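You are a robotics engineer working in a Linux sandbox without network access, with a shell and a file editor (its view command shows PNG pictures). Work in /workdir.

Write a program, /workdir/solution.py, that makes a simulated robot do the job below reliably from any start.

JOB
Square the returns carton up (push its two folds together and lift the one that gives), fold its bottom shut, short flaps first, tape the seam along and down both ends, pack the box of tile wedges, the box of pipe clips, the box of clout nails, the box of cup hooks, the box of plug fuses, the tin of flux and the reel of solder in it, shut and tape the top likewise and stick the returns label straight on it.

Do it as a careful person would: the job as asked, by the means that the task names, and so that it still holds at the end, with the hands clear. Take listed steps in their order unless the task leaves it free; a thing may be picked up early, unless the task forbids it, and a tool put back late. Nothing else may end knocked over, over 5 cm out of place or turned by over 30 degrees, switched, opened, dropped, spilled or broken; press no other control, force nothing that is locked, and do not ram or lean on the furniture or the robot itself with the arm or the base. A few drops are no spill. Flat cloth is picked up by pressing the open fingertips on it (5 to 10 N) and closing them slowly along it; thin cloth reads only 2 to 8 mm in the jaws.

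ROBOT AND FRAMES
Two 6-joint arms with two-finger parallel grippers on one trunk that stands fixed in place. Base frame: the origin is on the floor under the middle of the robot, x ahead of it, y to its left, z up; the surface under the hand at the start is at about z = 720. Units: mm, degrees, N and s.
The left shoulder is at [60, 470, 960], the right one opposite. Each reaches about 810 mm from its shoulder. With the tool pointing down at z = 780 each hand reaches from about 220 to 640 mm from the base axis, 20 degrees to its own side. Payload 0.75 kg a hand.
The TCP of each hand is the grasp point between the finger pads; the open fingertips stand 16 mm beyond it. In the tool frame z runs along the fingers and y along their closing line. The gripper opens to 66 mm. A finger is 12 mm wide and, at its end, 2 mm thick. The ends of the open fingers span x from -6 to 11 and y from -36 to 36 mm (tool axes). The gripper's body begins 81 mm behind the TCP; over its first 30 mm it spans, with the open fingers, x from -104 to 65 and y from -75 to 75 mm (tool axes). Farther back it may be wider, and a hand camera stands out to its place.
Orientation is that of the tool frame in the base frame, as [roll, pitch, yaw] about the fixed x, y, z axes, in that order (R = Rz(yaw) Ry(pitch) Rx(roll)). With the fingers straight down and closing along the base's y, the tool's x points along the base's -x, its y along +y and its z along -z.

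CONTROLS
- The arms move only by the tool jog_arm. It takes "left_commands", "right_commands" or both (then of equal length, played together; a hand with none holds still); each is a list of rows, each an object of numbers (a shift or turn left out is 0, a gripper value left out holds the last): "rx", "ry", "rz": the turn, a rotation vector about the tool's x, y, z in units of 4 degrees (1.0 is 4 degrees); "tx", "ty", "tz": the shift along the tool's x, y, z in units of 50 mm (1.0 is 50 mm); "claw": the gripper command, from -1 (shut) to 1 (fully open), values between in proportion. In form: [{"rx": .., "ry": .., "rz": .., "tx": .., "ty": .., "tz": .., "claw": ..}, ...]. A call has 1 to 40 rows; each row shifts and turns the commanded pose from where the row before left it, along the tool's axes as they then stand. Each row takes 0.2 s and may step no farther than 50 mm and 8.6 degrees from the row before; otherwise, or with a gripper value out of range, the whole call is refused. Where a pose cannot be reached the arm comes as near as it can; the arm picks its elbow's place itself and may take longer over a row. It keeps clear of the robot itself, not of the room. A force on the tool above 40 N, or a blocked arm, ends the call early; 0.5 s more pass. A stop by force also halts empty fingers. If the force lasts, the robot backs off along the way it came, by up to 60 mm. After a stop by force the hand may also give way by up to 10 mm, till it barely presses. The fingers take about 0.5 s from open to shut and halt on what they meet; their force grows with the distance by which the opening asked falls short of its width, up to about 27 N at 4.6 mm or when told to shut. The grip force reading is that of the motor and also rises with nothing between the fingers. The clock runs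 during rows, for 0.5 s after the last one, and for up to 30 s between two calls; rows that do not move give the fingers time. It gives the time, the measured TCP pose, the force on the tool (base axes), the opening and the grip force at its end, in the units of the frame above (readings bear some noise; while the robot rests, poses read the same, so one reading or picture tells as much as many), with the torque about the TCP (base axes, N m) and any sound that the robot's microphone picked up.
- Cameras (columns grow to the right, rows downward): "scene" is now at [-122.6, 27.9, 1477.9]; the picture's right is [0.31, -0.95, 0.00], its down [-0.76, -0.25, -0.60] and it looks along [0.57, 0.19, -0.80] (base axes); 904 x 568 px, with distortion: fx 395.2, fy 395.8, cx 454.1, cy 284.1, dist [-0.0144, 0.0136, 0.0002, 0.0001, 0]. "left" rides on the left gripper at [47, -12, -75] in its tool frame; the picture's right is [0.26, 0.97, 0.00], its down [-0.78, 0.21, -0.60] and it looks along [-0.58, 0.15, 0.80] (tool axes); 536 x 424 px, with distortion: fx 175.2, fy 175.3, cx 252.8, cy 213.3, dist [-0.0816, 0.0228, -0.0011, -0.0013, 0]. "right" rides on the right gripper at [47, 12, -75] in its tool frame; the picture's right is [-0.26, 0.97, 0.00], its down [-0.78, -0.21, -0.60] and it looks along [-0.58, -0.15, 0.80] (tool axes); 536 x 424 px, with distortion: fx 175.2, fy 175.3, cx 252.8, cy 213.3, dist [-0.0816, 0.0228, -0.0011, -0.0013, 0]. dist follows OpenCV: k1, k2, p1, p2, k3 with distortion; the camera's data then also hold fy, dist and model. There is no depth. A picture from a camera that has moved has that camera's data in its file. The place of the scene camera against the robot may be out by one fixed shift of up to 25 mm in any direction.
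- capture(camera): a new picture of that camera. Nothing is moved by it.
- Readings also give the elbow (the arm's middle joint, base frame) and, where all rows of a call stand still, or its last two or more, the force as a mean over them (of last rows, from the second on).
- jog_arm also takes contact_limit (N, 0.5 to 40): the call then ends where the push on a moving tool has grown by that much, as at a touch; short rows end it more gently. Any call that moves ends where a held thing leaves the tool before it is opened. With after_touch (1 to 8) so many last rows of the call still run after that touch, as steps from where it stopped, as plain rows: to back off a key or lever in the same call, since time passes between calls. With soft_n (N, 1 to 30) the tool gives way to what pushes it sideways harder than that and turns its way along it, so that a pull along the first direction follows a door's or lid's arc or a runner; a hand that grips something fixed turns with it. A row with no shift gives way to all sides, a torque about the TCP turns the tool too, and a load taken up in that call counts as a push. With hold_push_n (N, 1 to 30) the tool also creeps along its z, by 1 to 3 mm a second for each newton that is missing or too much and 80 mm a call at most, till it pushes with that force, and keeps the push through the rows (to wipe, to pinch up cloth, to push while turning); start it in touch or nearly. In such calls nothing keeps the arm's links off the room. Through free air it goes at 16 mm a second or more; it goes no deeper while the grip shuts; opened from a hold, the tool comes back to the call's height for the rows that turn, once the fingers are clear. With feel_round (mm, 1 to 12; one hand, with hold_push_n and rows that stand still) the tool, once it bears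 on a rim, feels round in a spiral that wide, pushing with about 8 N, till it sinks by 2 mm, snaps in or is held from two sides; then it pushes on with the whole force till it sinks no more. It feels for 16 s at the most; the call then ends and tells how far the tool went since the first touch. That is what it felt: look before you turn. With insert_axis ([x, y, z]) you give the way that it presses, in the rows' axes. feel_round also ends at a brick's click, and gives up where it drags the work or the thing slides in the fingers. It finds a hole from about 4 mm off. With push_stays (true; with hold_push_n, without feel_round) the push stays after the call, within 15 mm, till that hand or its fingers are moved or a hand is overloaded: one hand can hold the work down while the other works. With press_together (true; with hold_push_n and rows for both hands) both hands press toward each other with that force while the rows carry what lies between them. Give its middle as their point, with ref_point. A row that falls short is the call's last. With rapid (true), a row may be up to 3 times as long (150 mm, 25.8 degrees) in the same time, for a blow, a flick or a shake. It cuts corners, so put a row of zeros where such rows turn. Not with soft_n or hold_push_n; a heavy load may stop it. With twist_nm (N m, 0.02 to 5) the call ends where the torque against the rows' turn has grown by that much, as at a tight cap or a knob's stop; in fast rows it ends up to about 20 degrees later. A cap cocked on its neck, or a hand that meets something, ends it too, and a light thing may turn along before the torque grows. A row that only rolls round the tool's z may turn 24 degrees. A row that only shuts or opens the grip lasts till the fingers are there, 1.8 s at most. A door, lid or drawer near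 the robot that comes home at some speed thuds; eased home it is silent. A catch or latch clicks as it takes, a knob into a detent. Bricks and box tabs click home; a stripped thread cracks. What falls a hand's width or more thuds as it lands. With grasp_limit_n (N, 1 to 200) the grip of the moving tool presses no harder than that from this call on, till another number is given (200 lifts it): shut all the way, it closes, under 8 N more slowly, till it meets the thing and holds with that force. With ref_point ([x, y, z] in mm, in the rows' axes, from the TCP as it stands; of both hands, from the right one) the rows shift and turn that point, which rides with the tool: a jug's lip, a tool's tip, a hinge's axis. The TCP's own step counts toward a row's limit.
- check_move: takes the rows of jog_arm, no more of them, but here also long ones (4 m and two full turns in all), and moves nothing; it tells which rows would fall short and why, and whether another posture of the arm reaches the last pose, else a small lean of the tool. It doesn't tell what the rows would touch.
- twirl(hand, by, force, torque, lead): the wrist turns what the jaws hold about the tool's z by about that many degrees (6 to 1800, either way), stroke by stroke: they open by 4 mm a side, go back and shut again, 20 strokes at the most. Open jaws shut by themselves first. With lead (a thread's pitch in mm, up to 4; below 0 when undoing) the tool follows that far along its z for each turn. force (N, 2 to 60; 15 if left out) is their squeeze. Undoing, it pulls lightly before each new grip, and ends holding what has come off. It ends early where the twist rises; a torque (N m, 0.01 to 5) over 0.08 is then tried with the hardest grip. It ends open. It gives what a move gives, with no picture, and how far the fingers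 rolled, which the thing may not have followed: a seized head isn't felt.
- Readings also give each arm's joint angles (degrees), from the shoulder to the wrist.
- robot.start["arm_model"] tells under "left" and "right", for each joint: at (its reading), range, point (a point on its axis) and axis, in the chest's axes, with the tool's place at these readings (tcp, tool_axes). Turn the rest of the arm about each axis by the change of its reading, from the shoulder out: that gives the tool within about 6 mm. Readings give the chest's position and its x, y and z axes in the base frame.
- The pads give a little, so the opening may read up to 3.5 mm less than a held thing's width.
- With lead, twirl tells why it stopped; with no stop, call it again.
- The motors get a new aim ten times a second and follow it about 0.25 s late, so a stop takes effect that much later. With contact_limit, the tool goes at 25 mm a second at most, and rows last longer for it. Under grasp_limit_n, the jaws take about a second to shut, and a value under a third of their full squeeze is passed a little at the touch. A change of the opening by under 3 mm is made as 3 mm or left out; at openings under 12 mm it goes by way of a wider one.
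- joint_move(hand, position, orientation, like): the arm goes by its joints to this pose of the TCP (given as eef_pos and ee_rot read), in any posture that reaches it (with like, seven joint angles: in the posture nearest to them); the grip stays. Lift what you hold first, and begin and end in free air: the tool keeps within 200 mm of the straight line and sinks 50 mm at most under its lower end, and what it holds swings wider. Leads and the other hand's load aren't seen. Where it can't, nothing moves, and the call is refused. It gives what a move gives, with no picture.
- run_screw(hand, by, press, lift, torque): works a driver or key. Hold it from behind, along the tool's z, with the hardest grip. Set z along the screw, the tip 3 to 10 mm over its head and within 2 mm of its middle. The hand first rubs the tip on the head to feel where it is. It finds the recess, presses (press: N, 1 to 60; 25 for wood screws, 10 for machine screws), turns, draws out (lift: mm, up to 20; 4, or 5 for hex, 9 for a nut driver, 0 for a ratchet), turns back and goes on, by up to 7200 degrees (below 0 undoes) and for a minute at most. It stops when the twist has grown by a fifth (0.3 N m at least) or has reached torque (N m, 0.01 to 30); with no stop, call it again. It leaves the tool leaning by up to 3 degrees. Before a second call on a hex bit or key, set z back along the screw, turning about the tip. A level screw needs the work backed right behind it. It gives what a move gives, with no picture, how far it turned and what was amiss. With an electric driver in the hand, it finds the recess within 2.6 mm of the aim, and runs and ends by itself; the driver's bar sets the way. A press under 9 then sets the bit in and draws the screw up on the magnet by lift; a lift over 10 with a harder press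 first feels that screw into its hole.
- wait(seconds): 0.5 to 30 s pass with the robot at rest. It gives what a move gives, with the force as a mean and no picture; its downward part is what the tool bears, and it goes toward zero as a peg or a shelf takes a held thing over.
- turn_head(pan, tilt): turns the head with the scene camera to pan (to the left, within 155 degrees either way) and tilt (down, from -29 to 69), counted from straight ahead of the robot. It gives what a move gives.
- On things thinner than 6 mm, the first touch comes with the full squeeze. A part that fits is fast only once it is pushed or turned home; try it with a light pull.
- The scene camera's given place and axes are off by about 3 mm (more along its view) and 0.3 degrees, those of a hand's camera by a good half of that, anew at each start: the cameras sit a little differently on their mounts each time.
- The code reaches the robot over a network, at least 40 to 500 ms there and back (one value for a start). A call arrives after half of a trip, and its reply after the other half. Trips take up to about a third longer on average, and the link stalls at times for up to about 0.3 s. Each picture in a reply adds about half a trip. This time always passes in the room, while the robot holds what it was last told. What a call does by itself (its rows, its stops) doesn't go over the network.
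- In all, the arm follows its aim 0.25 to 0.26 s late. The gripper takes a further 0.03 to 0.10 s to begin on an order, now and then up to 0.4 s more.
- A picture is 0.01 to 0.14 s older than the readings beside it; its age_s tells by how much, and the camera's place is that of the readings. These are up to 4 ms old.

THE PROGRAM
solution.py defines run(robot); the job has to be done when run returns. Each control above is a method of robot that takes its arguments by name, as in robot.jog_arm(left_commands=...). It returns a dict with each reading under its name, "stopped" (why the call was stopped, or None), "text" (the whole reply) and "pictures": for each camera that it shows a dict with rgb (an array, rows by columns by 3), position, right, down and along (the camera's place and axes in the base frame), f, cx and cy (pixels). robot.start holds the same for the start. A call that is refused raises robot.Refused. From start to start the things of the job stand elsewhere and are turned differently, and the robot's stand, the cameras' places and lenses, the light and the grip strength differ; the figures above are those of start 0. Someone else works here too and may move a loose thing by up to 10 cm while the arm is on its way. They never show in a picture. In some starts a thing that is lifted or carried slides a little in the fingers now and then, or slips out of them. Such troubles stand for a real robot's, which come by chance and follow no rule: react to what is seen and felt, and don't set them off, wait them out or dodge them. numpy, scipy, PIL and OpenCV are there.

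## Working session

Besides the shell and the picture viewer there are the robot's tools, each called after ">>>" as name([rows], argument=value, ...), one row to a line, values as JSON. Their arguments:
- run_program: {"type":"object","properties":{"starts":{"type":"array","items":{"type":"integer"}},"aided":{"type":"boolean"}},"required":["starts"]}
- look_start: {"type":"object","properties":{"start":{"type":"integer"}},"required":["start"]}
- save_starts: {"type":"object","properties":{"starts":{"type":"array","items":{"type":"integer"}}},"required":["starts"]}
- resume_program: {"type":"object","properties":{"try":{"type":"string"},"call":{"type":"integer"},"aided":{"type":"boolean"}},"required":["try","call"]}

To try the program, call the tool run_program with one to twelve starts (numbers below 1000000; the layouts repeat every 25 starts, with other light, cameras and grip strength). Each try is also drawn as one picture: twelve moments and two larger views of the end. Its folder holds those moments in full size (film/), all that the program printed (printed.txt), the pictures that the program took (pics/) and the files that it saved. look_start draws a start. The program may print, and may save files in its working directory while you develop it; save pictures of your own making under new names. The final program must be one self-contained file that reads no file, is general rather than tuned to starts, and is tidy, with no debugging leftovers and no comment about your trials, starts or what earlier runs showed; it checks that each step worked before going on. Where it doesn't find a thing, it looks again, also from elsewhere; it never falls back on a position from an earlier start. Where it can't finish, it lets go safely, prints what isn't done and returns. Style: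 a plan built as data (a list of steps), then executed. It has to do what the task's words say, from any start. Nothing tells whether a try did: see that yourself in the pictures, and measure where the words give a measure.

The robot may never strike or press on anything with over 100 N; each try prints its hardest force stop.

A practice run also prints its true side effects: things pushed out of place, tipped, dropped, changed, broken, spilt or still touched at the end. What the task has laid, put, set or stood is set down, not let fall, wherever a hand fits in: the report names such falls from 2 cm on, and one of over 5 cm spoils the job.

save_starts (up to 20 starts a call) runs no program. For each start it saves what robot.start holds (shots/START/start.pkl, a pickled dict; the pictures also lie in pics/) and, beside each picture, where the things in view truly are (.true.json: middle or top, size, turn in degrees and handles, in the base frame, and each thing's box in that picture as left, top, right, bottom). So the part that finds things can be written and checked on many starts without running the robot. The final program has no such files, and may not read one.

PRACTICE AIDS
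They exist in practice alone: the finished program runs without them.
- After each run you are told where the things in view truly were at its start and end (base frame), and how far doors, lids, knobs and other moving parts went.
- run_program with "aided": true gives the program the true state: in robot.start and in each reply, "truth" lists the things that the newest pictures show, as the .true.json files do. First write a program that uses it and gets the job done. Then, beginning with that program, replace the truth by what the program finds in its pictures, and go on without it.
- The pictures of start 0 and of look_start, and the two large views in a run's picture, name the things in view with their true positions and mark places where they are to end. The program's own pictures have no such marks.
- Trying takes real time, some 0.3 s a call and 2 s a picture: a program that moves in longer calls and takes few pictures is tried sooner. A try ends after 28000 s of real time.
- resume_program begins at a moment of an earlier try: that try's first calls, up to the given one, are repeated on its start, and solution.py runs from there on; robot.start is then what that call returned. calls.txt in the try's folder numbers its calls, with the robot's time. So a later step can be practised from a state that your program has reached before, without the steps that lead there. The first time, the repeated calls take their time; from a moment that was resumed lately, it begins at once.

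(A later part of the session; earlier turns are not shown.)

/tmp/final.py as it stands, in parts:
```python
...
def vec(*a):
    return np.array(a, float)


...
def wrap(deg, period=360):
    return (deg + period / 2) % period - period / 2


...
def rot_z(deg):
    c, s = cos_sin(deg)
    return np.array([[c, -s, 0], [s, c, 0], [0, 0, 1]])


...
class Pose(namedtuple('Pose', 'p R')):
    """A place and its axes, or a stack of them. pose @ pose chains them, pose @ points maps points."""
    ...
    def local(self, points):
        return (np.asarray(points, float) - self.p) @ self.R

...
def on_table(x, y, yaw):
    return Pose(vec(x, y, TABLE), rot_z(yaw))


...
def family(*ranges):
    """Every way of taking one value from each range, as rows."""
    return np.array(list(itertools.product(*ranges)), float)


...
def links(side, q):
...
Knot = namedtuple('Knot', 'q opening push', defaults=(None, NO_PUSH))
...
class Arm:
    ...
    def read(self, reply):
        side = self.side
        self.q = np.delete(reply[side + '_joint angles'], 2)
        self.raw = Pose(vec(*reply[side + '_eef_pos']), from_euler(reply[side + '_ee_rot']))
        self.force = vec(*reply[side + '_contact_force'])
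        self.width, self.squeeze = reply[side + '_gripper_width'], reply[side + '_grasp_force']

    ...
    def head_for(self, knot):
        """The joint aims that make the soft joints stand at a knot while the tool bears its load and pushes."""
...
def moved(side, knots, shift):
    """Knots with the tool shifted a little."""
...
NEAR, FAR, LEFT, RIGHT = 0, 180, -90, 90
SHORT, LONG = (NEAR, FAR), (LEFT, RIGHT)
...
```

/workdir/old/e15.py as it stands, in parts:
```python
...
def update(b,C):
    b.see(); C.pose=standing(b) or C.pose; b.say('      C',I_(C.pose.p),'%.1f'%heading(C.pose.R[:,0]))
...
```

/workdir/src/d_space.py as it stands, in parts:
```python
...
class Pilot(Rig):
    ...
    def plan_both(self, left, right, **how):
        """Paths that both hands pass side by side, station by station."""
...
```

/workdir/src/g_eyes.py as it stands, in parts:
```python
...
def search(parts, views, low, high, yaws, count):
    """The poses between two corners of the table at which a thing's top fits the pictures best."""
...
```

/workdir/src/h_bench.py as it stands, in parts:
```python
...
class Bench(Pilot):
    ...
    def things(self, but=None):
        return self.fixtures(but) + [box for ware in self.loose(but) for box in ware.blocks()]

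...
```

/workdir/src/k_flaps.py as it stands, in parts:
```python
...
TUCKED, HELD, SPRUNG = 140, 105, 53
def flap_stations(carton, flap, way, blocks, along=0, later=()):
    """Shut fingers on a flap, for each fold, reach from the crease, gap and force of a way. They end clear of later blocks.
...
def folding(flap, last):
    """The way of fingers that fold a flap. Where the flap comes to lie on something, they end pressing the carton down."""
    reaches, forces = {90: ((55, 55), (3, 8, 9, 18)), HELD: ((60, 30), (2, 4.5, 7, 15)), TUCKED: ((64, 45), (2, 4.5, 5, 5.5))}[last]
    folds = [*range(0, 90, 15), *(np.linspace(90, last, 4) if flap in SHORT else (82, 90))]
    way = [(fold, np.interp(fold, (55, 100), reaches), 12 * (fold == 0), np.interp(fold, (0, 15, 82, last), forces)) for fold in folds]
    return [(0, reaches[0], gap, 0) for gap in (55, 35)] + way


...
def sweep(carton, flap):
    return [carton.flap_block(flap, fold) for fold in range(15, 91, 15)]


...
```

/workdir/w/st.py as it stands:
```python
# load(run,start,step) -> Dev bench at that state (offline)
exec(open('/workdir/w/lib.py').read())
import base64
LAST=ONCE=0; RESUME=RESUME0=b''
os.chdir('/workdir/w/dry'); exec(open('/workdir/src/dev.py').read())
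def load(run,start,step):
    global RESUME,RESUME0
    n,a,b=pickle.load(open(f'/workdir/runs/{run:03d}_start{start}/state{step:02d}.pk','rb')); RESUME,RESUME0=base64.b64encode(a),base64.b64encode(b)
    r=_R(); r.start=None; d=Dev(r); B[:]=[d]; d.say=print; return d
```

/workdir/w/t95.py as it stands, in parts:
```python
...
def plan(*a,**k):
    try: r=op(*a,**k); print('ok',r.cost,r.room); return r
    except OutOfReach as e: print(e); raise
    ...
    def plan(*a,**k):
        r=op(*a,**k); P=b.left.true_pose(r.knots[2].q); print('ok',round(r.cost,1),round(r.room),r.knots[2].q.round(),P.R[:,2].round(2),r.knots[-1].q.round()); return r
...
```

```bash
cd /workdir; cat src/i_wares.py; python3 - <<'EOF'
import pickle
d=pickle.load(open('/workdir/runs/115_start264/c387_scene.pkl','rb'))
for t in d['truth']: print({k:v for k,v in t.items() if k not in('box',)})
EOF
```

```text
# ---------------------------------------------------------------- handling the wares

LEANS = range(-10, 46, 5)
PLUMB = frame(-Z, x=X)
FLOOR = 2 * BOARD
RISE = Z + 0.35 * X  # up from the table, and clear of the robot's slab
Grasp = namedtuple('Grasp', 'cost side take give')
Slot = namedtuple('Slot', 'enter x y z')
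Held = namedtuple('Held', 'thing tool home width rise', defaults=(RISE,))


def ground(box, margin):
    """Balls that cover the table under a block and a margin round it."""
    ticks = [np.linspace(-half, half, 2 + int(half / 12)) for half in box.half]
    points = np.unique(np.round((box.pose @ family(*ticks))[:, :2] / 12), axis=0) * 12
    return Balls(np.column_stack([points, np.full(len(points), TABLE + 18)]), np.full(len(points), margin + 6.0))


def room_of(bench, *paths):
    """The room near the table that the arms take on some paths."""
    centres, radii = joined(*(bench.swept(path.side, path.knots) for path in paths))
    low = centres[:, 2] - radii < TABLE + 50
    return Balls(centres[low], radii[low] + 8)


def lies_in(room, ware, pose=None):
    return len(room.radii) > 0 and gap_to_blocks(room, ware.blocks(pose)) < 0


def tips_on(ware, point, R):
    """Tool poses with the fingertips on a point of a ware's axis.

    On a round ware leaning fingers go on beyond it, to meet its rim at the widest; else it would slip out ahead."""
    beyond = ware.round * (ware.size[2] - 5 - ware.grip)
    return tips_at(point + beyond * (Z - R[..., 2] / R[..., 2:, 2]), R)


def rim_of(ware):
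    """The middles of six balls of 10 mm radius that line a ware's footprint."""
    return family((-1, 0, 1), (-1, 1), (0,)) * (ware.size / 2 - 10)


def outstretch(side, point):
    return norm((point - SHOULDER[side])[:2])


def table_stations(side, ware, pose, blocks):
    """The way down to a ware on the table, for each lean of the hand and each way of turning it.

    For a hand that leans much the way slants too, which spares the shoulder and leads out from under an overhang."""
    ways = family(LEANS, range(0, 360, 15), (0,)) if ware.round else family(LEANS, (0, 180), range(-16, 17, 8))
    R = np.array([pose.R @ rot_z(yaw) @ rot_x(tilt) @ rot_y(lean) @ PLUMB for lean, yaw, tilt in ways])
    grip, cost = pose @ (0, 0, ware.grip) + np.abs(ways[:, 2:]) / 4 * Z, np.abs(ways) @ (0.01, 0, 0.1)
    cost += math.inf if outstretch(side, pose.p) > ware.reach else 0
    rise = Z - np.clip((ways[:, :1] - 20) / 25, 0, 1) * R[:, :, 2] * (X + Y)
    lifted = pose @ (rim_of(ware) + ware.size[2] * Z) + 40 * rise[:, None]
    cost += 4 * (gap_to_blocks(Balls(lifted, np.full(6, 7)), blocks) < 0)
    return [Station(tips_on(ware, grip + up * rise, R), ware.opening, NO_PUSH, blocks, (), cost) for up in (90, 45, 20, 0)]


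def slot_stations(ware, carton, slot):
    """The way down into a slot of the carton, along it and a little up again."""
    leans, tilts, yaws = family(LEANS, range(-24, 25, 4), range(-20, 21, 10) if ware.round else (-4, 0, 4)).T
    R = np.array([carton.pose.R @ rot_z(yaw) @ rot_x(tilt) @ rot_y(lean) @ PLUMB for lean, tilt, yaw in zip(leans, tilts, yaws)])
    tilts = np.radians(np.abs(tilts))
    grip = (ware.grip * np.cos(tilts) + ware.size[1] / 2 * np.sin(tilts))[:, None] * Z
    way = [(slot.enter, z) for z in (205, 150, 100, slot.z + 30, slot.z + 5)] + [(slot.x, slot.z + up) for up in (4, 0, 28)]
    return [Station(tips_on(ware, carton.pose @ (x, slot.y, z) + grip, R), ware.size[1] + 6, NO_PUSH, carton.blocks(), (),
                    tilts + np.abs(yaws) / 100) for x, z in way]


def free_slots(bench, ware):
    """Where a ware may go: two rows of two boxes, pushed to the far end, and on them the small box and the round things.

    That leaves the near end free for bending its flap in."""
    number, before = bench.wares.index(ware), [w for w in bench.wares if w.slot]
    rows = [row for row in (1, -1) if number not in (1, 3, 6) or not bench.wares[number - 1].slot
            or bench.wares[number - 1].slot.y * row < 0]
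    if number < 4:
        return [Slot(*((-45, -55), (32, 9))[number // 2], 38 * row, FLOOR) for row in rows]
    below = {row: [w.size[2] for w in before[:4] if w.slot.y * row > 0] or [34, 32] for row in rows}
    if number == 4:
        return [Slot(-40, -55, 32 * row, FLOOR + below[row][0]) for row in rows]
    return [Slot(0, 0, 32 * row, FLOOR + below[row][-1] + 2) for row in rows]


class Choices:
    """Stations with their cost for one hand, by the hand's lean."""

    def __init__(self, bench, side, stations):
        self.side, self.stations = side, stations
        self.rates = bench.rate(side, stations).reshape(len(LEANS), -1)
        self.best = self.rates.min(1)

    def at(self, lean):
        return picked(self.stations, [lean * self.rates.shape[1] + self.rates[lean].argmin()])

    def to(self, give):
        """The best grasp that serves both these stations and others."""
        lean = (self.best + give.best).argmin()
        return Grasp(self.best[lean] + give.best[lean], self.side, self.at(lean), give.at(lean))


class Packing:
    """The ways of putting a ware into the carton from places on the table."""

    def __init__(self, bench, ware, carton):
        self.bench, self.ware, self.blocks = bench, ware, bench.things(ware) + [carton.body(FLAP)]
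        self.gives = [(slot, Choices(bench, side, slot_stations(ware, carton, slot)))
                      for side in SIDES for slot in free_slots(bench, ware)]

    def takes(self, pose):
        return {side: Choices(self.bench, side, table_stations(side, self.ware, pose, self.blocks)) for side in SIDES}

    def best(self, pose):
        """The best grasp from a pose, and its slot."""
        takes = self.takes(pose)
        return min(((takes[give.side].to(give), slot) for slot, give in self.gives), key=lambda pair: pair[0].cost)


def parking_places(bench, ware, side, room):
    """Poses on the known table that are clear of some room and of other things.

    Those come first that are handy and spoil few of the others."""
    spots = family(*(np.arange(a + 28, b - 27, 18) for a, b in zip(bench.low, bench.high)), (TABLE + 18,))
    out = np.linalg.norm(spots[:, :2] - SHOULDER[side][:2], axis=1)
    spots, out = spots[out < 700], out[out < 700]
    poses, costs, rim = [], [], np.vstack([rim_of(ware) + up * Z for up in (ware.size[2] - 28, 50)])
    for turn in (0,) if ware.round else (0, 30, -30, 60, -60, 90):
        R = np.array([rot_z(heading(spot - SHOULDER[side]) + turn) for spot in spots])
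        balls = Balls(spots[:, None] + rim @ R.swapaxes(1, 2), np.full(len(rim), 10.0))
        gap = gap_to_blocks(balls, [*bench.obstacles(ware), block(WORLD, (0, -900, 0), (200, 900, 900))])
        inside = (distance.cdist(balls.centres.reshape(-1, 3), room.centres) < room.radii + 18).any(1)
        free = (gap > 11) & ~inside.reshape(len(spots), -1).any(1)
        cost = np.abs(out - 420) / 3 + np.interp(gap, (11, 24, 40), (150, 16, 0)) + abs(turn) / 3 - spots[:, 1] * SIGN[side] / 8
        poses += [Pose(spot - 18 * Z, axes) for spot, axes in zip(spots[free], R[free])]
        costs += list(cost[free])
    spots = np.reshape([pose.p for pose in poses], (-1, 3))
    spoilt = (distance.cdist(spots, spots) < 85).sum(1) / max(len(poses), 1)
    return [poses[i] for i in np.argsort(costs + 250 * spoilt)]


def park(bench, ware, packing, room):
    """Moves a ware out of some room, to a place from which it can be packed. Tells whether there was a way."""
    blocks, found = bench.obstacles(ware), []
    for side in SIDES:
        take = Choices(bench, side, table_stations(side, ware, ware.pose, blocks))
        if take.best.min() == math.inf:
            continue
        places = parking_places(bench, ware, side, room)
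        for pose in places[:20] + places[20::max(1, len(places) // 40)]:
            grasp = take.to(Choices(bench, side, table_stations(side, ware, pose, blocks)))
            cost = grasp.cost < math.inf and grasp.cost + packing.best(pose)[0].cost
            if cost and cost < math.inf:
                found.append((cost + 0.05 * len(found), grasp, pose))
            if len(found) >= 6:
                break
        if found:
            _, grasp, pose = min(found, key=lambda row: row[0])
            convey(bench, ware, grasp, pose)
            ware.shifted = True
            bench.review()
            return True
    return False


def awkwardness(side, point):
    """How far a spot of the table lies beyond a hand's easy reach, or too close to the robot's slab."""
    return max(outstretch(side, point) - 540, 0) + 2 * max(270 - point[0], 0)


def drag(bench, ware, room):
    """Draws a ware to where it is easier to grip, with the fingertips pressed on it. Tells whether it could."""
    plans, radius, fixed = [], norm(ware.size[:2]) / 2 - 5, bench.fixtures() + [bench.carton.hull()]
    tightest = min(gap_to_blocks(Balls(ware.pose @ [(0, 0, 18)], vec(radius)), fixed), 0)
    for side, bearing, length in itertools.product(SIDES, range(0, 360, 15), range(30, 151, 20)):
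        shift = length * rot_z(bearing)[:, 0]
        end = ware.pose.shifted(shift)
        before, after = (awkwardness(side, pose.p) for pose in (ware.pose, end))
        lane = Balls(ware.pose @ (0, 0, 18) + np.linspace(0.2, 1, 9)[:, None] * shift, np.full(9, radius))
        on_top = np.all(end.p[:2] > bench.low + 25) and end.p[1] < bench.high[1] - 25
        if after + 25 < before < 250 and on_top and gap_to_blocks(lane, fixed) > tightest:
            blockers = [w for w in bench.loose(ware) if lies_in(lane, w)]
            cost = max(after, 40) + length / 5 + 150 * len(blockers) + 40 * lies_in(room, ware, end)
            plans.append((cost, side, shift, lane, blockers))
    for _, side, shift, lane, blockers in sorted(plans, key=lambda row: row[0])[:12]:
        ways = family(range(-30, 31, 15), range(10, 66, 5), (0, 90, 180, 270))
        R = np.array([rot_z(heading(SHOULDER[side] - ware.pose.p) + yaw) @ rot_y(lean) @ PLUMB @ rot_z(roll)
                      for yaw, lean, roll in ways])
        nearer = np.clip(outstretch(side, ware.pose.p) - 715, 0, 17) * unit((SHOULDER[side] - ware.pose.p) * (X + Y))
        spot, press = ware.pose @ (0, 0, ware.size[2]) + nearer, 2.5 * unit(shift) - 6 * Z
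        way = [(50 * Z, NO_PUSH), (15 * Z, NO_PUSH), (3 * Z, -6 * Z), *((3 * Z + f * shift, press) for f in (0.3, 0.65, 1)),
               (15 * Z + shift, NO_PUSH), (50 * Z + shift, NO_PUSH)]
        blocks, cost = bench.obstacles(ware), ways[:, 1] / 60 + ways[:, 2] % 180 / 300
        try:
            path = bench.plan(side, [Station(tips_at(spot + d, R), SHUT, push, blocks, (), cost) for d, push in way])
        except OutOfReach:
            continue
        if blockers:
            return clear(bench, joined(room, lane), blockers)
        bench.rest(other(side))
        bench.reach_for(path)
        bench.follow(7, **{side: path.knots[1:]})
        ware.pose, ware.near, ware.shifted = None, ware.pose.p + shift / 2, True
        bench.review()
        return True
    return False


def clear(bench, room, wares):
    """Moves some wares to places outside some room. Tells whether it moved any."""
    upright = isinstance(bench.carton, Carton) and bench.carton.top == UPRIGHT
    site = bench.carton if upright else Carton(work_sites(bench)[1], UPRIGHT)
    room = joined(room, bench.reserved)
    for means in (lambda w: park(bench, w, Packing(bench, w, site), room), lambda w: drag(bench, w, room)):
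        if any(means(ware) for ware in sorted(wares, key=lambda w: w.reach)):
            return True
    return False


def make_room(bench, room, also=()):
    """Clears some room of wares, and moves some others once too if it can."""
    for _ in range(16):
        wares = [ware for ware in bench.loose() if lies_in(room, ware) or ware in also and not ware.shifted]
        if not wares:
            return
        if not clear(bench, room, wares):
            break
    if any(lies_in(room, ware) for ware in wares):
        raise Trouble('a ware cannot be moved out of the way')


def with_room(bench, planner):
    """The paths that a planner finds among given blocks. Wares that leave it none are moved first."""
    try:
        return planner(bench.things())
    except OutOfReach:
        make_room(bench, room_of(bench, *planner(bench.fixtures())))
        return planner(bench.things())


def pick_up(bench, ware, grasp):
    """Lifts a ware off the table, keeping an eye on it on the way down.

    If it proves too heavy so far out, it is let go and its reach is cut down."""
    side, arm, before = grasp.side, bench.arms[grasp.side], ware.pose
    bench.rest(other(side))
    bench.reach_for(bench.plan(side, grasp.take))
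    ware.pose = bench.confirm(ware, bench.capture(side))
    change = Pose(ware.pose.p - before.p, np.eye(3)) if ware.round else ware.pose @ before.inverse()
    down = bench.plan(side, [s._replace(poses=change @ s.poses, avoid=()) for s in grasp.take], stay=True).knots
    bench.follow(12, **{side: down[:2]})
    bench.confirm(ware, bench.capture(side))
    bench.follow(12, **{side: down[2:]})
    if arm.pose.p[2] < arm.goal.p[2] + 14:
        bench.grip(**{side: SHUT})
    if abs(arm.width - ware.size[1]) > 9:
        ware.lose()
        raise Trouble(f'the grip has missed the {ware.name}')
    rims = ware.pose @ np.vstack([rim_of(ware) + up * Z for up in (10, ware.size[2] - 10)])
    arm.load = Load(np.column_stack([arm.goal.local(rims), np.full(len(rims), 12)]), 1.5, TIP * Z, TIP * Z, None)
    arm.held, ware.pose = Held(ware, arm.goal, ware.pose, arm.width), None
    bench.follow(12, **{side: slack(down[-2:0:-1])})
    if arm.pose.p[2] < arm.goal.p[2] - 30:
        bench.follow(12, **{side: slack(down[-1:])})
        ware.near, ware.reach, arm.load, arm.held = before.p, outstretch(side, before.p) - 30, NO_LOAD, None
        raise Trouble(f'the {ware.name} is too heavy to lift from there')
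    bench.follow(12, **{side: slack(down[:1])})


def convey(bench, ware, grasp, place):
    """Picks a ware up and sets it down in a Slot or at a pose on the table."""
    side, arm, release = grasp.side, bench.arms[grasp.side], len(grasp.give) - isinstance(place, Slot)
    pick_up(bench, ware, grasp)
    knots = slack(bench.plan(side, grasp.give, load=NO_LOAD).knots)
    bench.travel(side, knots[0].q, bench.obstacles())
    bench.follow(10, **{side: knots[1:release]})
    miss = arm.pose.p - arm.goal.p
    if arm.width < ware.size[1] - 9 or norm(miss) > 16:
        raise Trouble(f'the {ware.name} has not got to its place')
    if isinstance(place, Slot):
        ware.slot, ware.pose = place, arm.held.home
    else:
        ware.pose = on_table(*place.p[:2], yaw_of(arm.goal @ arm.held.tool.inverse() @ arm.held.home))
    arm.load, arm.held = NO_LOAD, None
    bench.grip(**{side: ware.size[1] + 8})
    bench.follow(14, **{side: knots[release:] + knots[2::-1]})


def pack(bench, number):
    ware = bench.wares[number]
    if ware.slot:
        return
    keep_site(bench, 1)
    for _ in range(5):
        packing = Packing(bench, ware, bench.carton)
        grasp, slot = packing.best(ware.pose)
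        if grasp.cost < 6:
            break
        if park(bench, ware, packing, bench.reserved) or grasp.cost == math.inf and free_up(bench, ware):
            continue
        break
    if grasp.cost == math.inf:
        raise Trouble(f'no hand can bring the {ware.name} into the carton')
    convey(bench, ware, grasp, slot)


def free_up(bench, ware):
    """Makes a ware easier to take, by moving its neighbours away or else drawing it nearer. Tells whether it could."""
    fixed = bench.fixtures() + [bench.carton.hull()]
    for side in SIDES:
        try:
            path = bench.plan(side, table_stations(side, ware, ware.pose, fixed), beside=[None])
        except OutOfReach:
            continue
        room = room_of(bench, path)
        if clear(bench, room, [w for w in bench.loose(ware) if lies_in(room, w)]):
            return True
    return drag(bench, ware, bench.reserved)


def check_packed(bench, number):
    """The ware was felt in the jaws down to its slot. It must also have left its place on the table."""
    ware = bench.wares[number]
    if sure(bench.sight(ware, [bench.review()])):
        ware.slot = None
        raise Trouble(f'the {ware.name} still lies on the table')


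def swivelled(tool, shift, opening, blocks=()):
    """A shifted tool pose that may swivel a little, to keep the wrist off its straight posture."""
    yaws = vec(0, 3, -3, 6, -6)
    return Station(stack([Pose(tool.p + shift, rot_z(yaw) @ tool.R) for yaw in yaws]), opening, NO_PUSH, blocks, (), np.abs(yaws) / 5)


def put_back(bench, side):
    """Sets what a hand holds down where it belongs."""
    arm = bench.arms[side]
    thing, tool, home, width, rise = arm.held
    opening = min(width + 28, OPEN)
    down = [swivelled(tool, up * rise, SHUT) for up in (80, 55, 30, 15, 0)]
    away = [swivelled(tool, f * (65 * Z - 15 * tool.R[:, 2]), opening) for f in (0.25, 0.5, 0.75, 1)]
    path = bench.plan(side, down + away, load=NO_LOAD)
    bench.reach_for(path)
    bench.tread([path], 1, 5, 6)
    arm.load, arm.held, thing.pose = NO_LOAD, None, home
    bench.tread([path], 4, 5, 6)
    bench.grip(**{side: opening})
    bench.tread([path], 5, None, 10)
{'name': 'returns carton', 'centre': [450.0, 20.0, 772.0], 'size': [240.0, 101.0, 4.0], 'yaw': -28.0, 'tilt': 90, 'foot_top_z': [722.0, 823.0]}
{'name': 'box of pipe clips', 'centre': [489.0, -51.0, 744.0], 'size': [75.0, 48.0, 34.0], 'yaw': 152.0, 'tilt': 0, 'foot_top_z': [727.0, 761.0]}
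{'name': 'box of clout nails', 'centre': [386.0, -88.0, 742.0], 'size': [70.0, 45.0, 32.0], 'yaw': 152.0, 'tilt': 4, 'foot_top_z': [723.0, 760.0]}
{'name': 'box of cup hooks', 'centre': [422.0, -19.0, 740.0], 'size': [70.0, 45.0, 28.0], 'yaw': 154.0, 'tilt': 3, 'foot_top_z': [724.0, 756.0]}
{'name': 'box of plug fuses', 'centre': [445.0, -115.0, 774.0], 'size': [60.0, 40.0, 22.0], 'yaw': -25.0, 'tilt': 0, 'foot_top_z': [763.0, 785.0]}
{'name': 'tin of flux', 'centre': [392.0, -94.0, 774.0], 'size': [52.0, 52.0, 34.0], 'yaw': 178.0, 'tilt': 4, 'foot_top_z': [755.0, 793.0]}
{'name': 'reel of solder', 'centre': [432.0, -20.0, 767.0], 'size': [52.0, 52.0, 28.0], 'yaw': -107.0, 'tilt': 3, 'foot_top_z': [751.0, 783.0]}
{'name': 'returns label', 'centre': [632.0, -312.0, 795.0], 'size': [76.0, 114.0, 0.0], 'yaw': -106.0, 'tilt': 0, 'foot_top_z': [794.0, 796.0]}
{'name': 'red tape gun', 'centre': [396.0, -448.0, 749.0], 'size': [307.0, 125.0, 58.0], 'yaw': 8.0, 'tilt': 0, 'foot_top_z': [720.0, 778.0], 'handles': [[306.0, -478.0, 749.0]]}
{'name': 'returns carton back top flap', 'centre': [375.0, -136.0, 866.0], 'handles': [[375.0, -136.0, 901.0]], 'moves': 'turns', 'axis': [-0.88, 0.47, 0.0], 'pivot': [375.0, -136.0, 823.0], 'now': 0.1, 'shut_open': [90.0, 0.0]}
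{'name': 'returns carton back wall', 'centre': [375.0, -136.0, 772.0], 'moves': 'turns', 'axis': [0.0, 0.0, -1.0], 'pivot': [482.0, -190.0, 772.0], 'now': 92.3, 'shut_open': [90.0, 0.0]}
```

```bash
cd /workdir; cat > w/t121.py <<'EOF'
exec(open('/workdir/w/lib.py').read())
import re,glob
for run in (111,112,113,115):
  for d in sorted(glob.glob(f'/workdir/runs/{run}_start*')):
    log=open(d+'/log.txt').read()
    m=re.search(r'== 16 .*? n=(\d+)',log)
    if not m: continue
    n=int(m.group(1))
    fs=[f for f in sorted(glob.glob(d+'/c*_scene.pkl')) if int(f.split('/c')[-1][:3])>n]
    T={t['name']:t for t in pickle.load(open(fs[0],'rb'))['truth']}
    c=T['returns carton']; yaw=c['yaw']; yaw=yaw if abs(wrap(yaw-152,360))<90 else yaw+180
    R=rot_z(yaw); P=Pose(vec(*c['centre'][:2],720)+85*R[:,1]*np.sign((vec(412,-55,0)-vec(*c['centre'][:2],0))@R[:,1]),R)
    out=[];worst=99
    for k,t in T.items():
        if not k.startswith(('box','tin','reel')): continue
        l=P.local(vec(*t['centre'])); a=np.radians(t['yaw']-yaw)
        ex=t['size'][0]/2 if k.startswith(('tin','reel')) else abs(np.cos(a))*t['size'][0]/2+abs(np.sin(a))*t['size'][1]/2
        x,z=l[0]+ex,l[2]+t['size'][2]/2
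        gap=np.hypot(118-x,99-z)-86; worst=min(worst,gap)
        if l[0]>-25: out.append(f"{k.split()[2][:5] if k.startswith('box') else k[:3]} {x:.0f},{z:.0f} g{gap:.0f}")
    print(run,d.split('start')[1],'%.0f'%worst,out)
EOF
python3 w/t121.py
```

```text
111 176 12 ['clout 41,38 g12', 'cup 39,34 g16', 'tin 19,67 g18', 'ree 26,65 g12']
111 177 14 ['clout 39,38 g14', 'cup 40,34 g15', 'tin 21,71 g15', 'ree 22,61 g17']
111 178 11 ['clout 40,38 g13', 'cup 46,34 g11', 'tin 22,71 g14', 'ree 26,66 g12']
111 179 11 ['clout 42,38 g11', 'tin 20,71 g16', 'ree 22,61 g17']
111 180 11 ['clout 43,38 g11', 'cup 44,34 g12', 'tin 22,71 g14', 'ree 25,61 g14']
111 181 13 ['clout 40,38 g13', 'cup 42,34 g14', 'tin 19,71 g17', 'ree 22,61 g18']
111 182 13 ['clout 36,37 g17', 'cup 44,34 g13', 'tin 24,71 g13', 'ree 23,66 g15']
111 183 13 ['clout 40,38 g13', 'cup 39,33 g17', 'tin 19,71 g17', 'ree 11,66 g26']
111 184 11 ['clout 41,38 g12', 'cup 46,34 g11', 'tin 25,71 g11', 'ree 27,61 g13']
112 191 13 ['clout 39,37 g14', 'cup 44,34 g13', 'tin 19,71 g17', 'ree 22,61 g18']
112 199 8 ['clout 44,37 g10', 'cup 50,34 g8', 'tin 16,75 g19', 'ree 26,66 g12']
112 213 10 ['clout 44,38 g10', 'tin 20,71 g16', 'ree 25,61 g14']
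112 215 11 ['clout 42,38 g12', 'cup 46,34 g11', 'tin 20,71 g16', 'ree 27,61 g13']
112 217 11 ['clout 41,38 g12', 'cup 46,34 g11', 'tin 18,71 g18', 'ree 26,61 g13']
112 218 14 ['clout 38,37 g15', 'cup 42,34 g14', 'tin 22,71 g14', 'ree 21,61 g18']
112 220 14 ['clout 40,37 g14', 'cup 43,34 g14', 'tin 21,71 g15', 'ree 25,61 g14']
112 221 12 ['clout 41,38 g12', 'cup 42,34 g14', 'tin 19,71 g17', 'ree 23,61 g16']
112 222 14 ['clout 36,37 g16', 'cup 42,34 g14', 'tin 20,71 g16', 'ree 20,66 g17']
112 223 13 ['clout 39,38 g13', 'cup 42,34 g14', 'tin 17,71 g19', 'ree 21,61 g18']
113 185 12 ['clout 42,38 g12', 'cup 39,33 g17', 'tin 19,71 g17', 'ree 18,61 g21']
113 200 11 ['clout 43,38 g11', 'cup 44,34 g12', 'tin 22,71 g14', 'ree 24,61 g15']
113 211 10 ['clout 43,38 g10', 'cup 44,34 g13', 'tin 22,71 g14', 'ree 25,61 g14']
113 212 11 ['clout 42,38 g11', 'cup 42,34 g14', 'tin 24,71 g12', 'ree 23,61 g16']
113 214 13 ['clout 39,37 g15', 'cup 43,34 g13', 'tin 14,71 g21', 'ree 25,61 g14']
113 216 13 ['clout 40,38 g13', 'cup 40,33 g16', 'tin 19,71 g17', 'ree 20,61 g19']
113 217 12 ['clout 41,38 g12', 'cup 44,34 g12', 'tin 19,71 g17', 'ree 26,61 g14']
113 219 13 ['clout 40,37 g13', 'cup 41,33 g15', 'tin 21,71 g15', 'ree 25,61 g15']
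113 224 12 ['clout 41,38 g12', 'cup 41,33 g16', 'tin 23,71 g13', 'ree 23,61 g17']
113 243 13 ['clout 40,38 g13', 'cup 39,33 g17', 'tin 18,71 g18', 'ree 20,61 g19']
113 245 11 ['clout 41,38 g12', 'cup 46,34 g11', 'tin 23,71 g13', 'ree 26,61 g14']
113 248 12 ['clout 41,38 g12', 'cup 43,34 g13', 'tin 19,71 g17', 'ree 23,61 g17']
115 253 11 ['clout 41,38 g12', 'cup 46,34 g11', 'tin 25,67 g12', 'ree 19,65 g19']
115 260 13 ['clout 40,38 g13', 'tin 19,71 g16', 'ree 23,61 g16']
115 261 13 ['clout 37,37 g16', 'cup 43,34 g13', 'tin 23,71 g13', 'ree 22,61 g17']
115 262 9 ['clout 45,38 g9', 'cup 43,34 g14', 'tin 21,71 g15', 'ree 20,61 g19']
115 263 9 ['clout 44,38 g10', 'tin 17,71 g19', 'ree 31,61 g9']
115 264 12 ['clout 41,38 g12', 'cup 42,34 g14', 'tin 24,71 g12', 'ree 23,61 g16']
115 265 13 ['clout 38,38 g15', 'cup 44,34 g13', 'tin 17,71 g19', 'ree 24,61 g16']
115 266 15 ['clout 38,37 g15', 'cup 41,33 g15', 'tin 16,71 g20', 'ree 18,61 g21']
115 267 13 ['clout 40,38 g13', 'tin 20,71 g15', 'ree 26,61 g13']
115 268 16 ['clout 35,37 g18', 'cup 41,33 g16', 'tin 19,71 g17', 'ree 21,61 g18']
115 269 13 ['clout 39,38 g14', 'cup 41,33 g16', 'tin 23,71 g13', 'ree 23,61 g17']
115 294 11 ['clout 42,38 g11', 'cup 42,33 g15', 'tin 20,71 g16', 'ree 26,61 g13']
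```

```bash
cd /workdir
cat > w/t122.py <<'EOF'
exec(open('/workdir/w/st.py').read())
import sys
for run,start,step in [(115,264,16),(113,224,16)]:
  for dx,dy,dyaw in [(0,0,0),(5,-5,0),(9,-7,0),(20,-12,2),(15,-15,-5),(15,15,5),(-15,-15,0),(-15,15,-5),(0,-25,0),(25,0,0),(0,0,8),(0,0,-8)]:
    b=load(run,start,step); c=b.carton
    c.pose=on_table(412+dx,-55+dy,152+dyaw)
    try: far=b.plan('right',flap_stations(c,FAR,folding(FAR,HELD),b.things(),-35,sweep(c,LEFT)),turn=15)
    except OutOfReach as e: print(dx,dy,dyaw,'far',e); continue
    out=[]
    for err in [(-13,7,-12),(-11,4,-13),(-6,4,-13),(-13,10,-12)]:
        a=b.right; k=moved('right',far.knots[-1:],vec(*err))[0]
        a.aim=a.q=k.q; a.opening=0; a.order=a.head_for(Knot(k.q,None,-18*Z)); a.sent=links('right',a.order).tool
        c.folds.update(dict.fromkeys(SHORT,90)); res=[]
        for along in (-45,-30,-15,0,15):
            try: p=b.plan('left',flap_stations(c,LEFT,folding(LEFT,90),b.things(),along,sweep(c,RIGHT)),turn=15); res.append('%.0f'%p.room)
            except OutOfReach as e: res.append('r' if 'reach' in str(e) else 'x')
        out.append(' '.join(res))
    print(start,dx,dy,dyaw,out)
EOF
python3 w/t122.py
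```

```text
264 0 0 0 ['x x x x 8', 'x x x 1 9', 'x x x 2 12', 'x x x x 6']
264 5 -5 0 ['x x x x 8', 'x x x 1 10', 'x x x 1 9', 'x x x x 5']
264 9 -7 0 ['x x x x 8', 'x x x 1 10', 'x x x 1 9', 'x x x x 5']
264 20 -12 2 ['x x x x 8', 'x x x 0 10', 'x x x 1 9', 'x x x x 5']
264 15 -15 -5 ['x x 0 14 12', 'x x 0 14 12', 'x x 3 14 13', 'x x x 12 9']
264 15 15 5 ['x x x x 9', 'x x x 0 10', 'x x x 3 6', 'x x x x 7']
264 -15 -15 0 ['x x x x 9', 'x x x 1 11', 'x x x 3 10', 'x x x x 7']
264 -15 15 -5 ['x x 2 8 9', 'x x 6 11 9', 'x x 8 11 9', 'x x x 9 9']
264 0 -25 0 ['x x x x 8', 'x x x 1 8', 'x x x 2 10', 'x x x x 6']
264 25 0 0 ['x x x x 6', 'x x x 1 9', 'x x x 1 8', 'x x x x 4']
264 0 0 8 ['x x x x 10', 'x x x 0 8', 'x x x 3 8', 'x x x x 7']
264 0 0 -8 ['x x 0 10 10', 'x x 4 9 12', 'x x 6 11 13', 'x x x 11 14']
224 0 0 0 ['x x r 1 10', 'x x r 4 13', 'x x r 5 15', 'x x x 3 8']
224 5 -5 0 ['x x r 1 10', 'x x r 4 14', 'x x r 4 15', 'x x x r 8']
224 9 -7 0 ['x x r 0 10', 'x x r 3 14', 'x x r 4 10', 'x x x r 8']
224 20 -12 2 ['x x x x 1', 'x x x x 2', 'x x x x 6', 'x x x x 0']
224 15 -15 -5 ['x x x r 7', 'x x x 0 11', 'x x x 1 13', 'x x x x 5']
224 15 15 5 ['x x x x r', 'x x x x 0', 'x x x x 0', 'x x x x r']
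224 -15 -15 0 ['x x r 2 11', 'x x r 5 15', 'x x r 6 15', 'x x x 3 9']
224 -15 15 -5 ['x r 6 9 11', 'x 0 9 7 10', 'x r 7 11 11', 'x r 4 8 11']
224 0 -25 0 ['x x r 1 12', 'x x 0 4 8', 'x x r 5 11', 'x x x 1 10']
224 25 0 0 ['x x x r 9', 'x x r 2 13', 'x x r 2 9', 'x x x r 7']
224 0 0 8 ['x x x x 0', 'x x x x 0', 'x x x x 3', 'x x x x 1']
224 0 0 -8 ['x r 4 10 16', 'x r 6 12 16', 'x x 4 9 16', 'x x 2 7 14']
```

```bash
cd /workdir; cat > w/t122.py <<'EOF'
exec(open('/workdir/w/st.py').read())
import sys
fam=family(range(-20, 61, 10), range(-60, 61, 10), range(0, 360, 90))
for run,start,step in [(115,264,16),(113,224,16)]:
  for dx,dy,dyaw in [(0,0,0),(9,-7,0),(20,-12,2),(15,15,5),(-15,15,-5),(0,0,8)]:
   for both in (1,0):
    b=load(run,start,step); c=b.carton
    c.pose=on_table(412+dx,-55+dy,152+dyaw)
    S=flap_stations(c,FAR,folding(FAR,HELD),b.things(),-35,sweep(c,LEFT))
    try: far=b.plan_both(flap_stations(c,NEAR,folding(NEAR,TUCKED),b.things()),S,turn=15)[1] if both else b.plan('right',S,turn=15)
    except OutOfReach as e: print(dx,dy,dyaw,'far',e); continue
    out=[]
    for err in [(-13,7,-12),(-6,4,-13)]:
        a=b.right; k=moved('right',far.knots[-1:],vec(*err))[0]
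        a.aim=a.q=k.q; a.opening=0; a.order=a.head_for(Knot(k.q,None,-18*Z)); a.sent=links('right',a.order).tool
        c.folds.update(dict.fromkeys(SHORT,90)); res=[]
        for along in (-45,-30,-15,0,15):
            try: p=b.plan('left',flap_stations(c,LEFT,folding(LEFT,90),b.things(),along,sweep(c,RIGHT)),turn=15); res.append('%.0f(%d,%d,%d)'%(p.room,*fam[p.picks[-1]]))
            except OutOfReach as e: res.append('r' if 'reach' in str(e) else 'x')
        out.append(' '.join(res))
    print(start,dx,dy,dyaw,both,fam[far.picks[-1]],out)
EOF
python3 w/t122.py
```

```text
264 0 0 0 1 [10.  0. 90.] ['x 4(40,-10,90) 9(40,-10,90) 15(40,0,90) 11(40,0,90)', 'x 5(40,-10,90) 9(40,-10,90) 19(40,0,90) 11(40,0,90)']
264 0 0 0 0 [-10.   0.  90.] ['x x x x 8(40,0,0)', 'x x x 2(40,-10,0) 12(40,0,0)']
264 9 -7 0 1 [10.  0. 90.] ['x 3(40,-10,90) 9(40,-10,90) 15(40,-10,90) 11(40,0,90)', 'x 5(40,-10,90) 9(40,-10,90) 19(40,-10,90) 11(40,0,90)']
264 9 -7 0 0 [-10.   0.  90.] ['x x x x 8(40,0,0)', 'x x x 1(40,-10,0) 9(40,0,180)']
264 20 -12 2 1 [10.  0. 90.] ['x 1(40,-20,90) 9(40,-10,90) 14(40,-10,90) 11(40,0,90)', 'x 1(40,-20,90) 9(40,-10,90) 14(40,-10,90) 11(40,0,90)']
264 20 -12 2 0 [-10.   0.  90.] ['x x x x 8(40,0,0)', 'x x x 1(40,-10,0) 9(40,0,180)']
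264 15 15 5 1 [ 0.  0. 90.] ['x x 2(40,0,180) 12(40,0,180) 11(40,0,90)', 'x x 7(40,0,180) 10(40,0,180) 9(40,0,90)']
264 15 15 5 0 [-10.   0.  90.] ['x x x x 9(40,0,0)', 'x x x 3(40,-10,0) 6(40,0,0)']
264 -15 15 -5 1 [10.  0. 90.] ['x 5(40,-10,90) 10(40,0,90) 13(40,0,90) 11(40,0,90)', 'x 5(40,-10,90) 10(40,0,90) 10(40,0,90) 11(40,0,90)']
264 -15 15 -5 0 [ 0.  0. 90.] ['x x 2(40,0,180) 8(40,0,0) 9(40,0,180)', 'x x 8(40,0,180) 11(40,0,180) 9(40,0,180)']
264 0 0 8 1 [10.  0. 90.] ['x 3(40,0,90) 9(40,0,90) 15(40,10,90) 11(40,0,90)', 'x 5(40,0,90) 13(40,0,90) 18(40,10,90) 11(40,0,90)']
264 0 0 8 0 [-10.   0.  90.] ['x x x x 10(40,0,0)', 'x x x 3(40,0,180) 8(40,0,0)']
224 0 0 0 1 [10.  0. 90.] ['x r 6(40,-10,90) 8(40,0,90) 11(40,0,90)', 'x 3(40,-10,90) 8(40,-10,90) 15(40,0,90) 11(40,0,90)']
224 0 0 0 0 [ 0.  0. 90.] ['x x r 1(40,0,180) 10(40,0,180)', 'x x r 5(40,0,180) 15(40,0,180)']
224 9 -7 0 1 [10.  0. 90.] ['x r 5(40,-10,90) 12(40,-10,90) 11(40,0,90)', 'x 2(40,-10,90) 7(40,-10,90) 14(40,-10,90) 11(40,0,90)']
224 9 -7 0 0 [ 0.  0. 90.] ['x x r 0(40,-10,180) 10(40,0,180)', 'x x r 4(40,-10,180) 10(40,0,90)']
224 20 -12 2 1 [10.  0. 90.] ['x r 5(40,-10,90) 13(40,-10,90) 11(40,0,90)', 'x r 7(40,-10,90) 14(40,-10,90) 11(40,0,90)']
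224 20 -12 2 0 [-10.   0.  90.] ['x x x x 1(40,10,270)', 'x x x x 6(40,10,270)']
224 15 15 5 1 [ 0.  0. 90.] ['x x r 1(40,0,180) 11(40,0,180)', 'x x 1(40,10,270) 5(40,0,180) 15(40,0,180)']
224 15 15 5 0 [-10.   0.  90.] ['x x x x r', 'x x x x 0(40,0,180)']
224 -15 15 -5 1 [0. 0. 0.] ['x x x 4(40,0,180) 8(40,0,0)', 'x x r 6(40,0,180) 13(40,0,180)']
224 -15 15 -5 0 [10.  0. 90.] ['x r 6(40,-10,90) 9(40,0,180) 11(40,0,90)', 'x r 7(40,-10,90) 11(40,0,90) 11(40,0,90)']
224 0 0 8 1 [10.  0. 90.] ['x 1(40,0,90) 8(40,0,90) 11(40,10,90) 11(40,0,90)', 'x 5(40,0,90) 11(40,0,90) 16(40,10,90) 11(40,0,90)']
224 0 0 8 0 [-10.   0.  90.] ['x x x x 0(40,0,180)', 'x x x x 3(40,20,270)']
```

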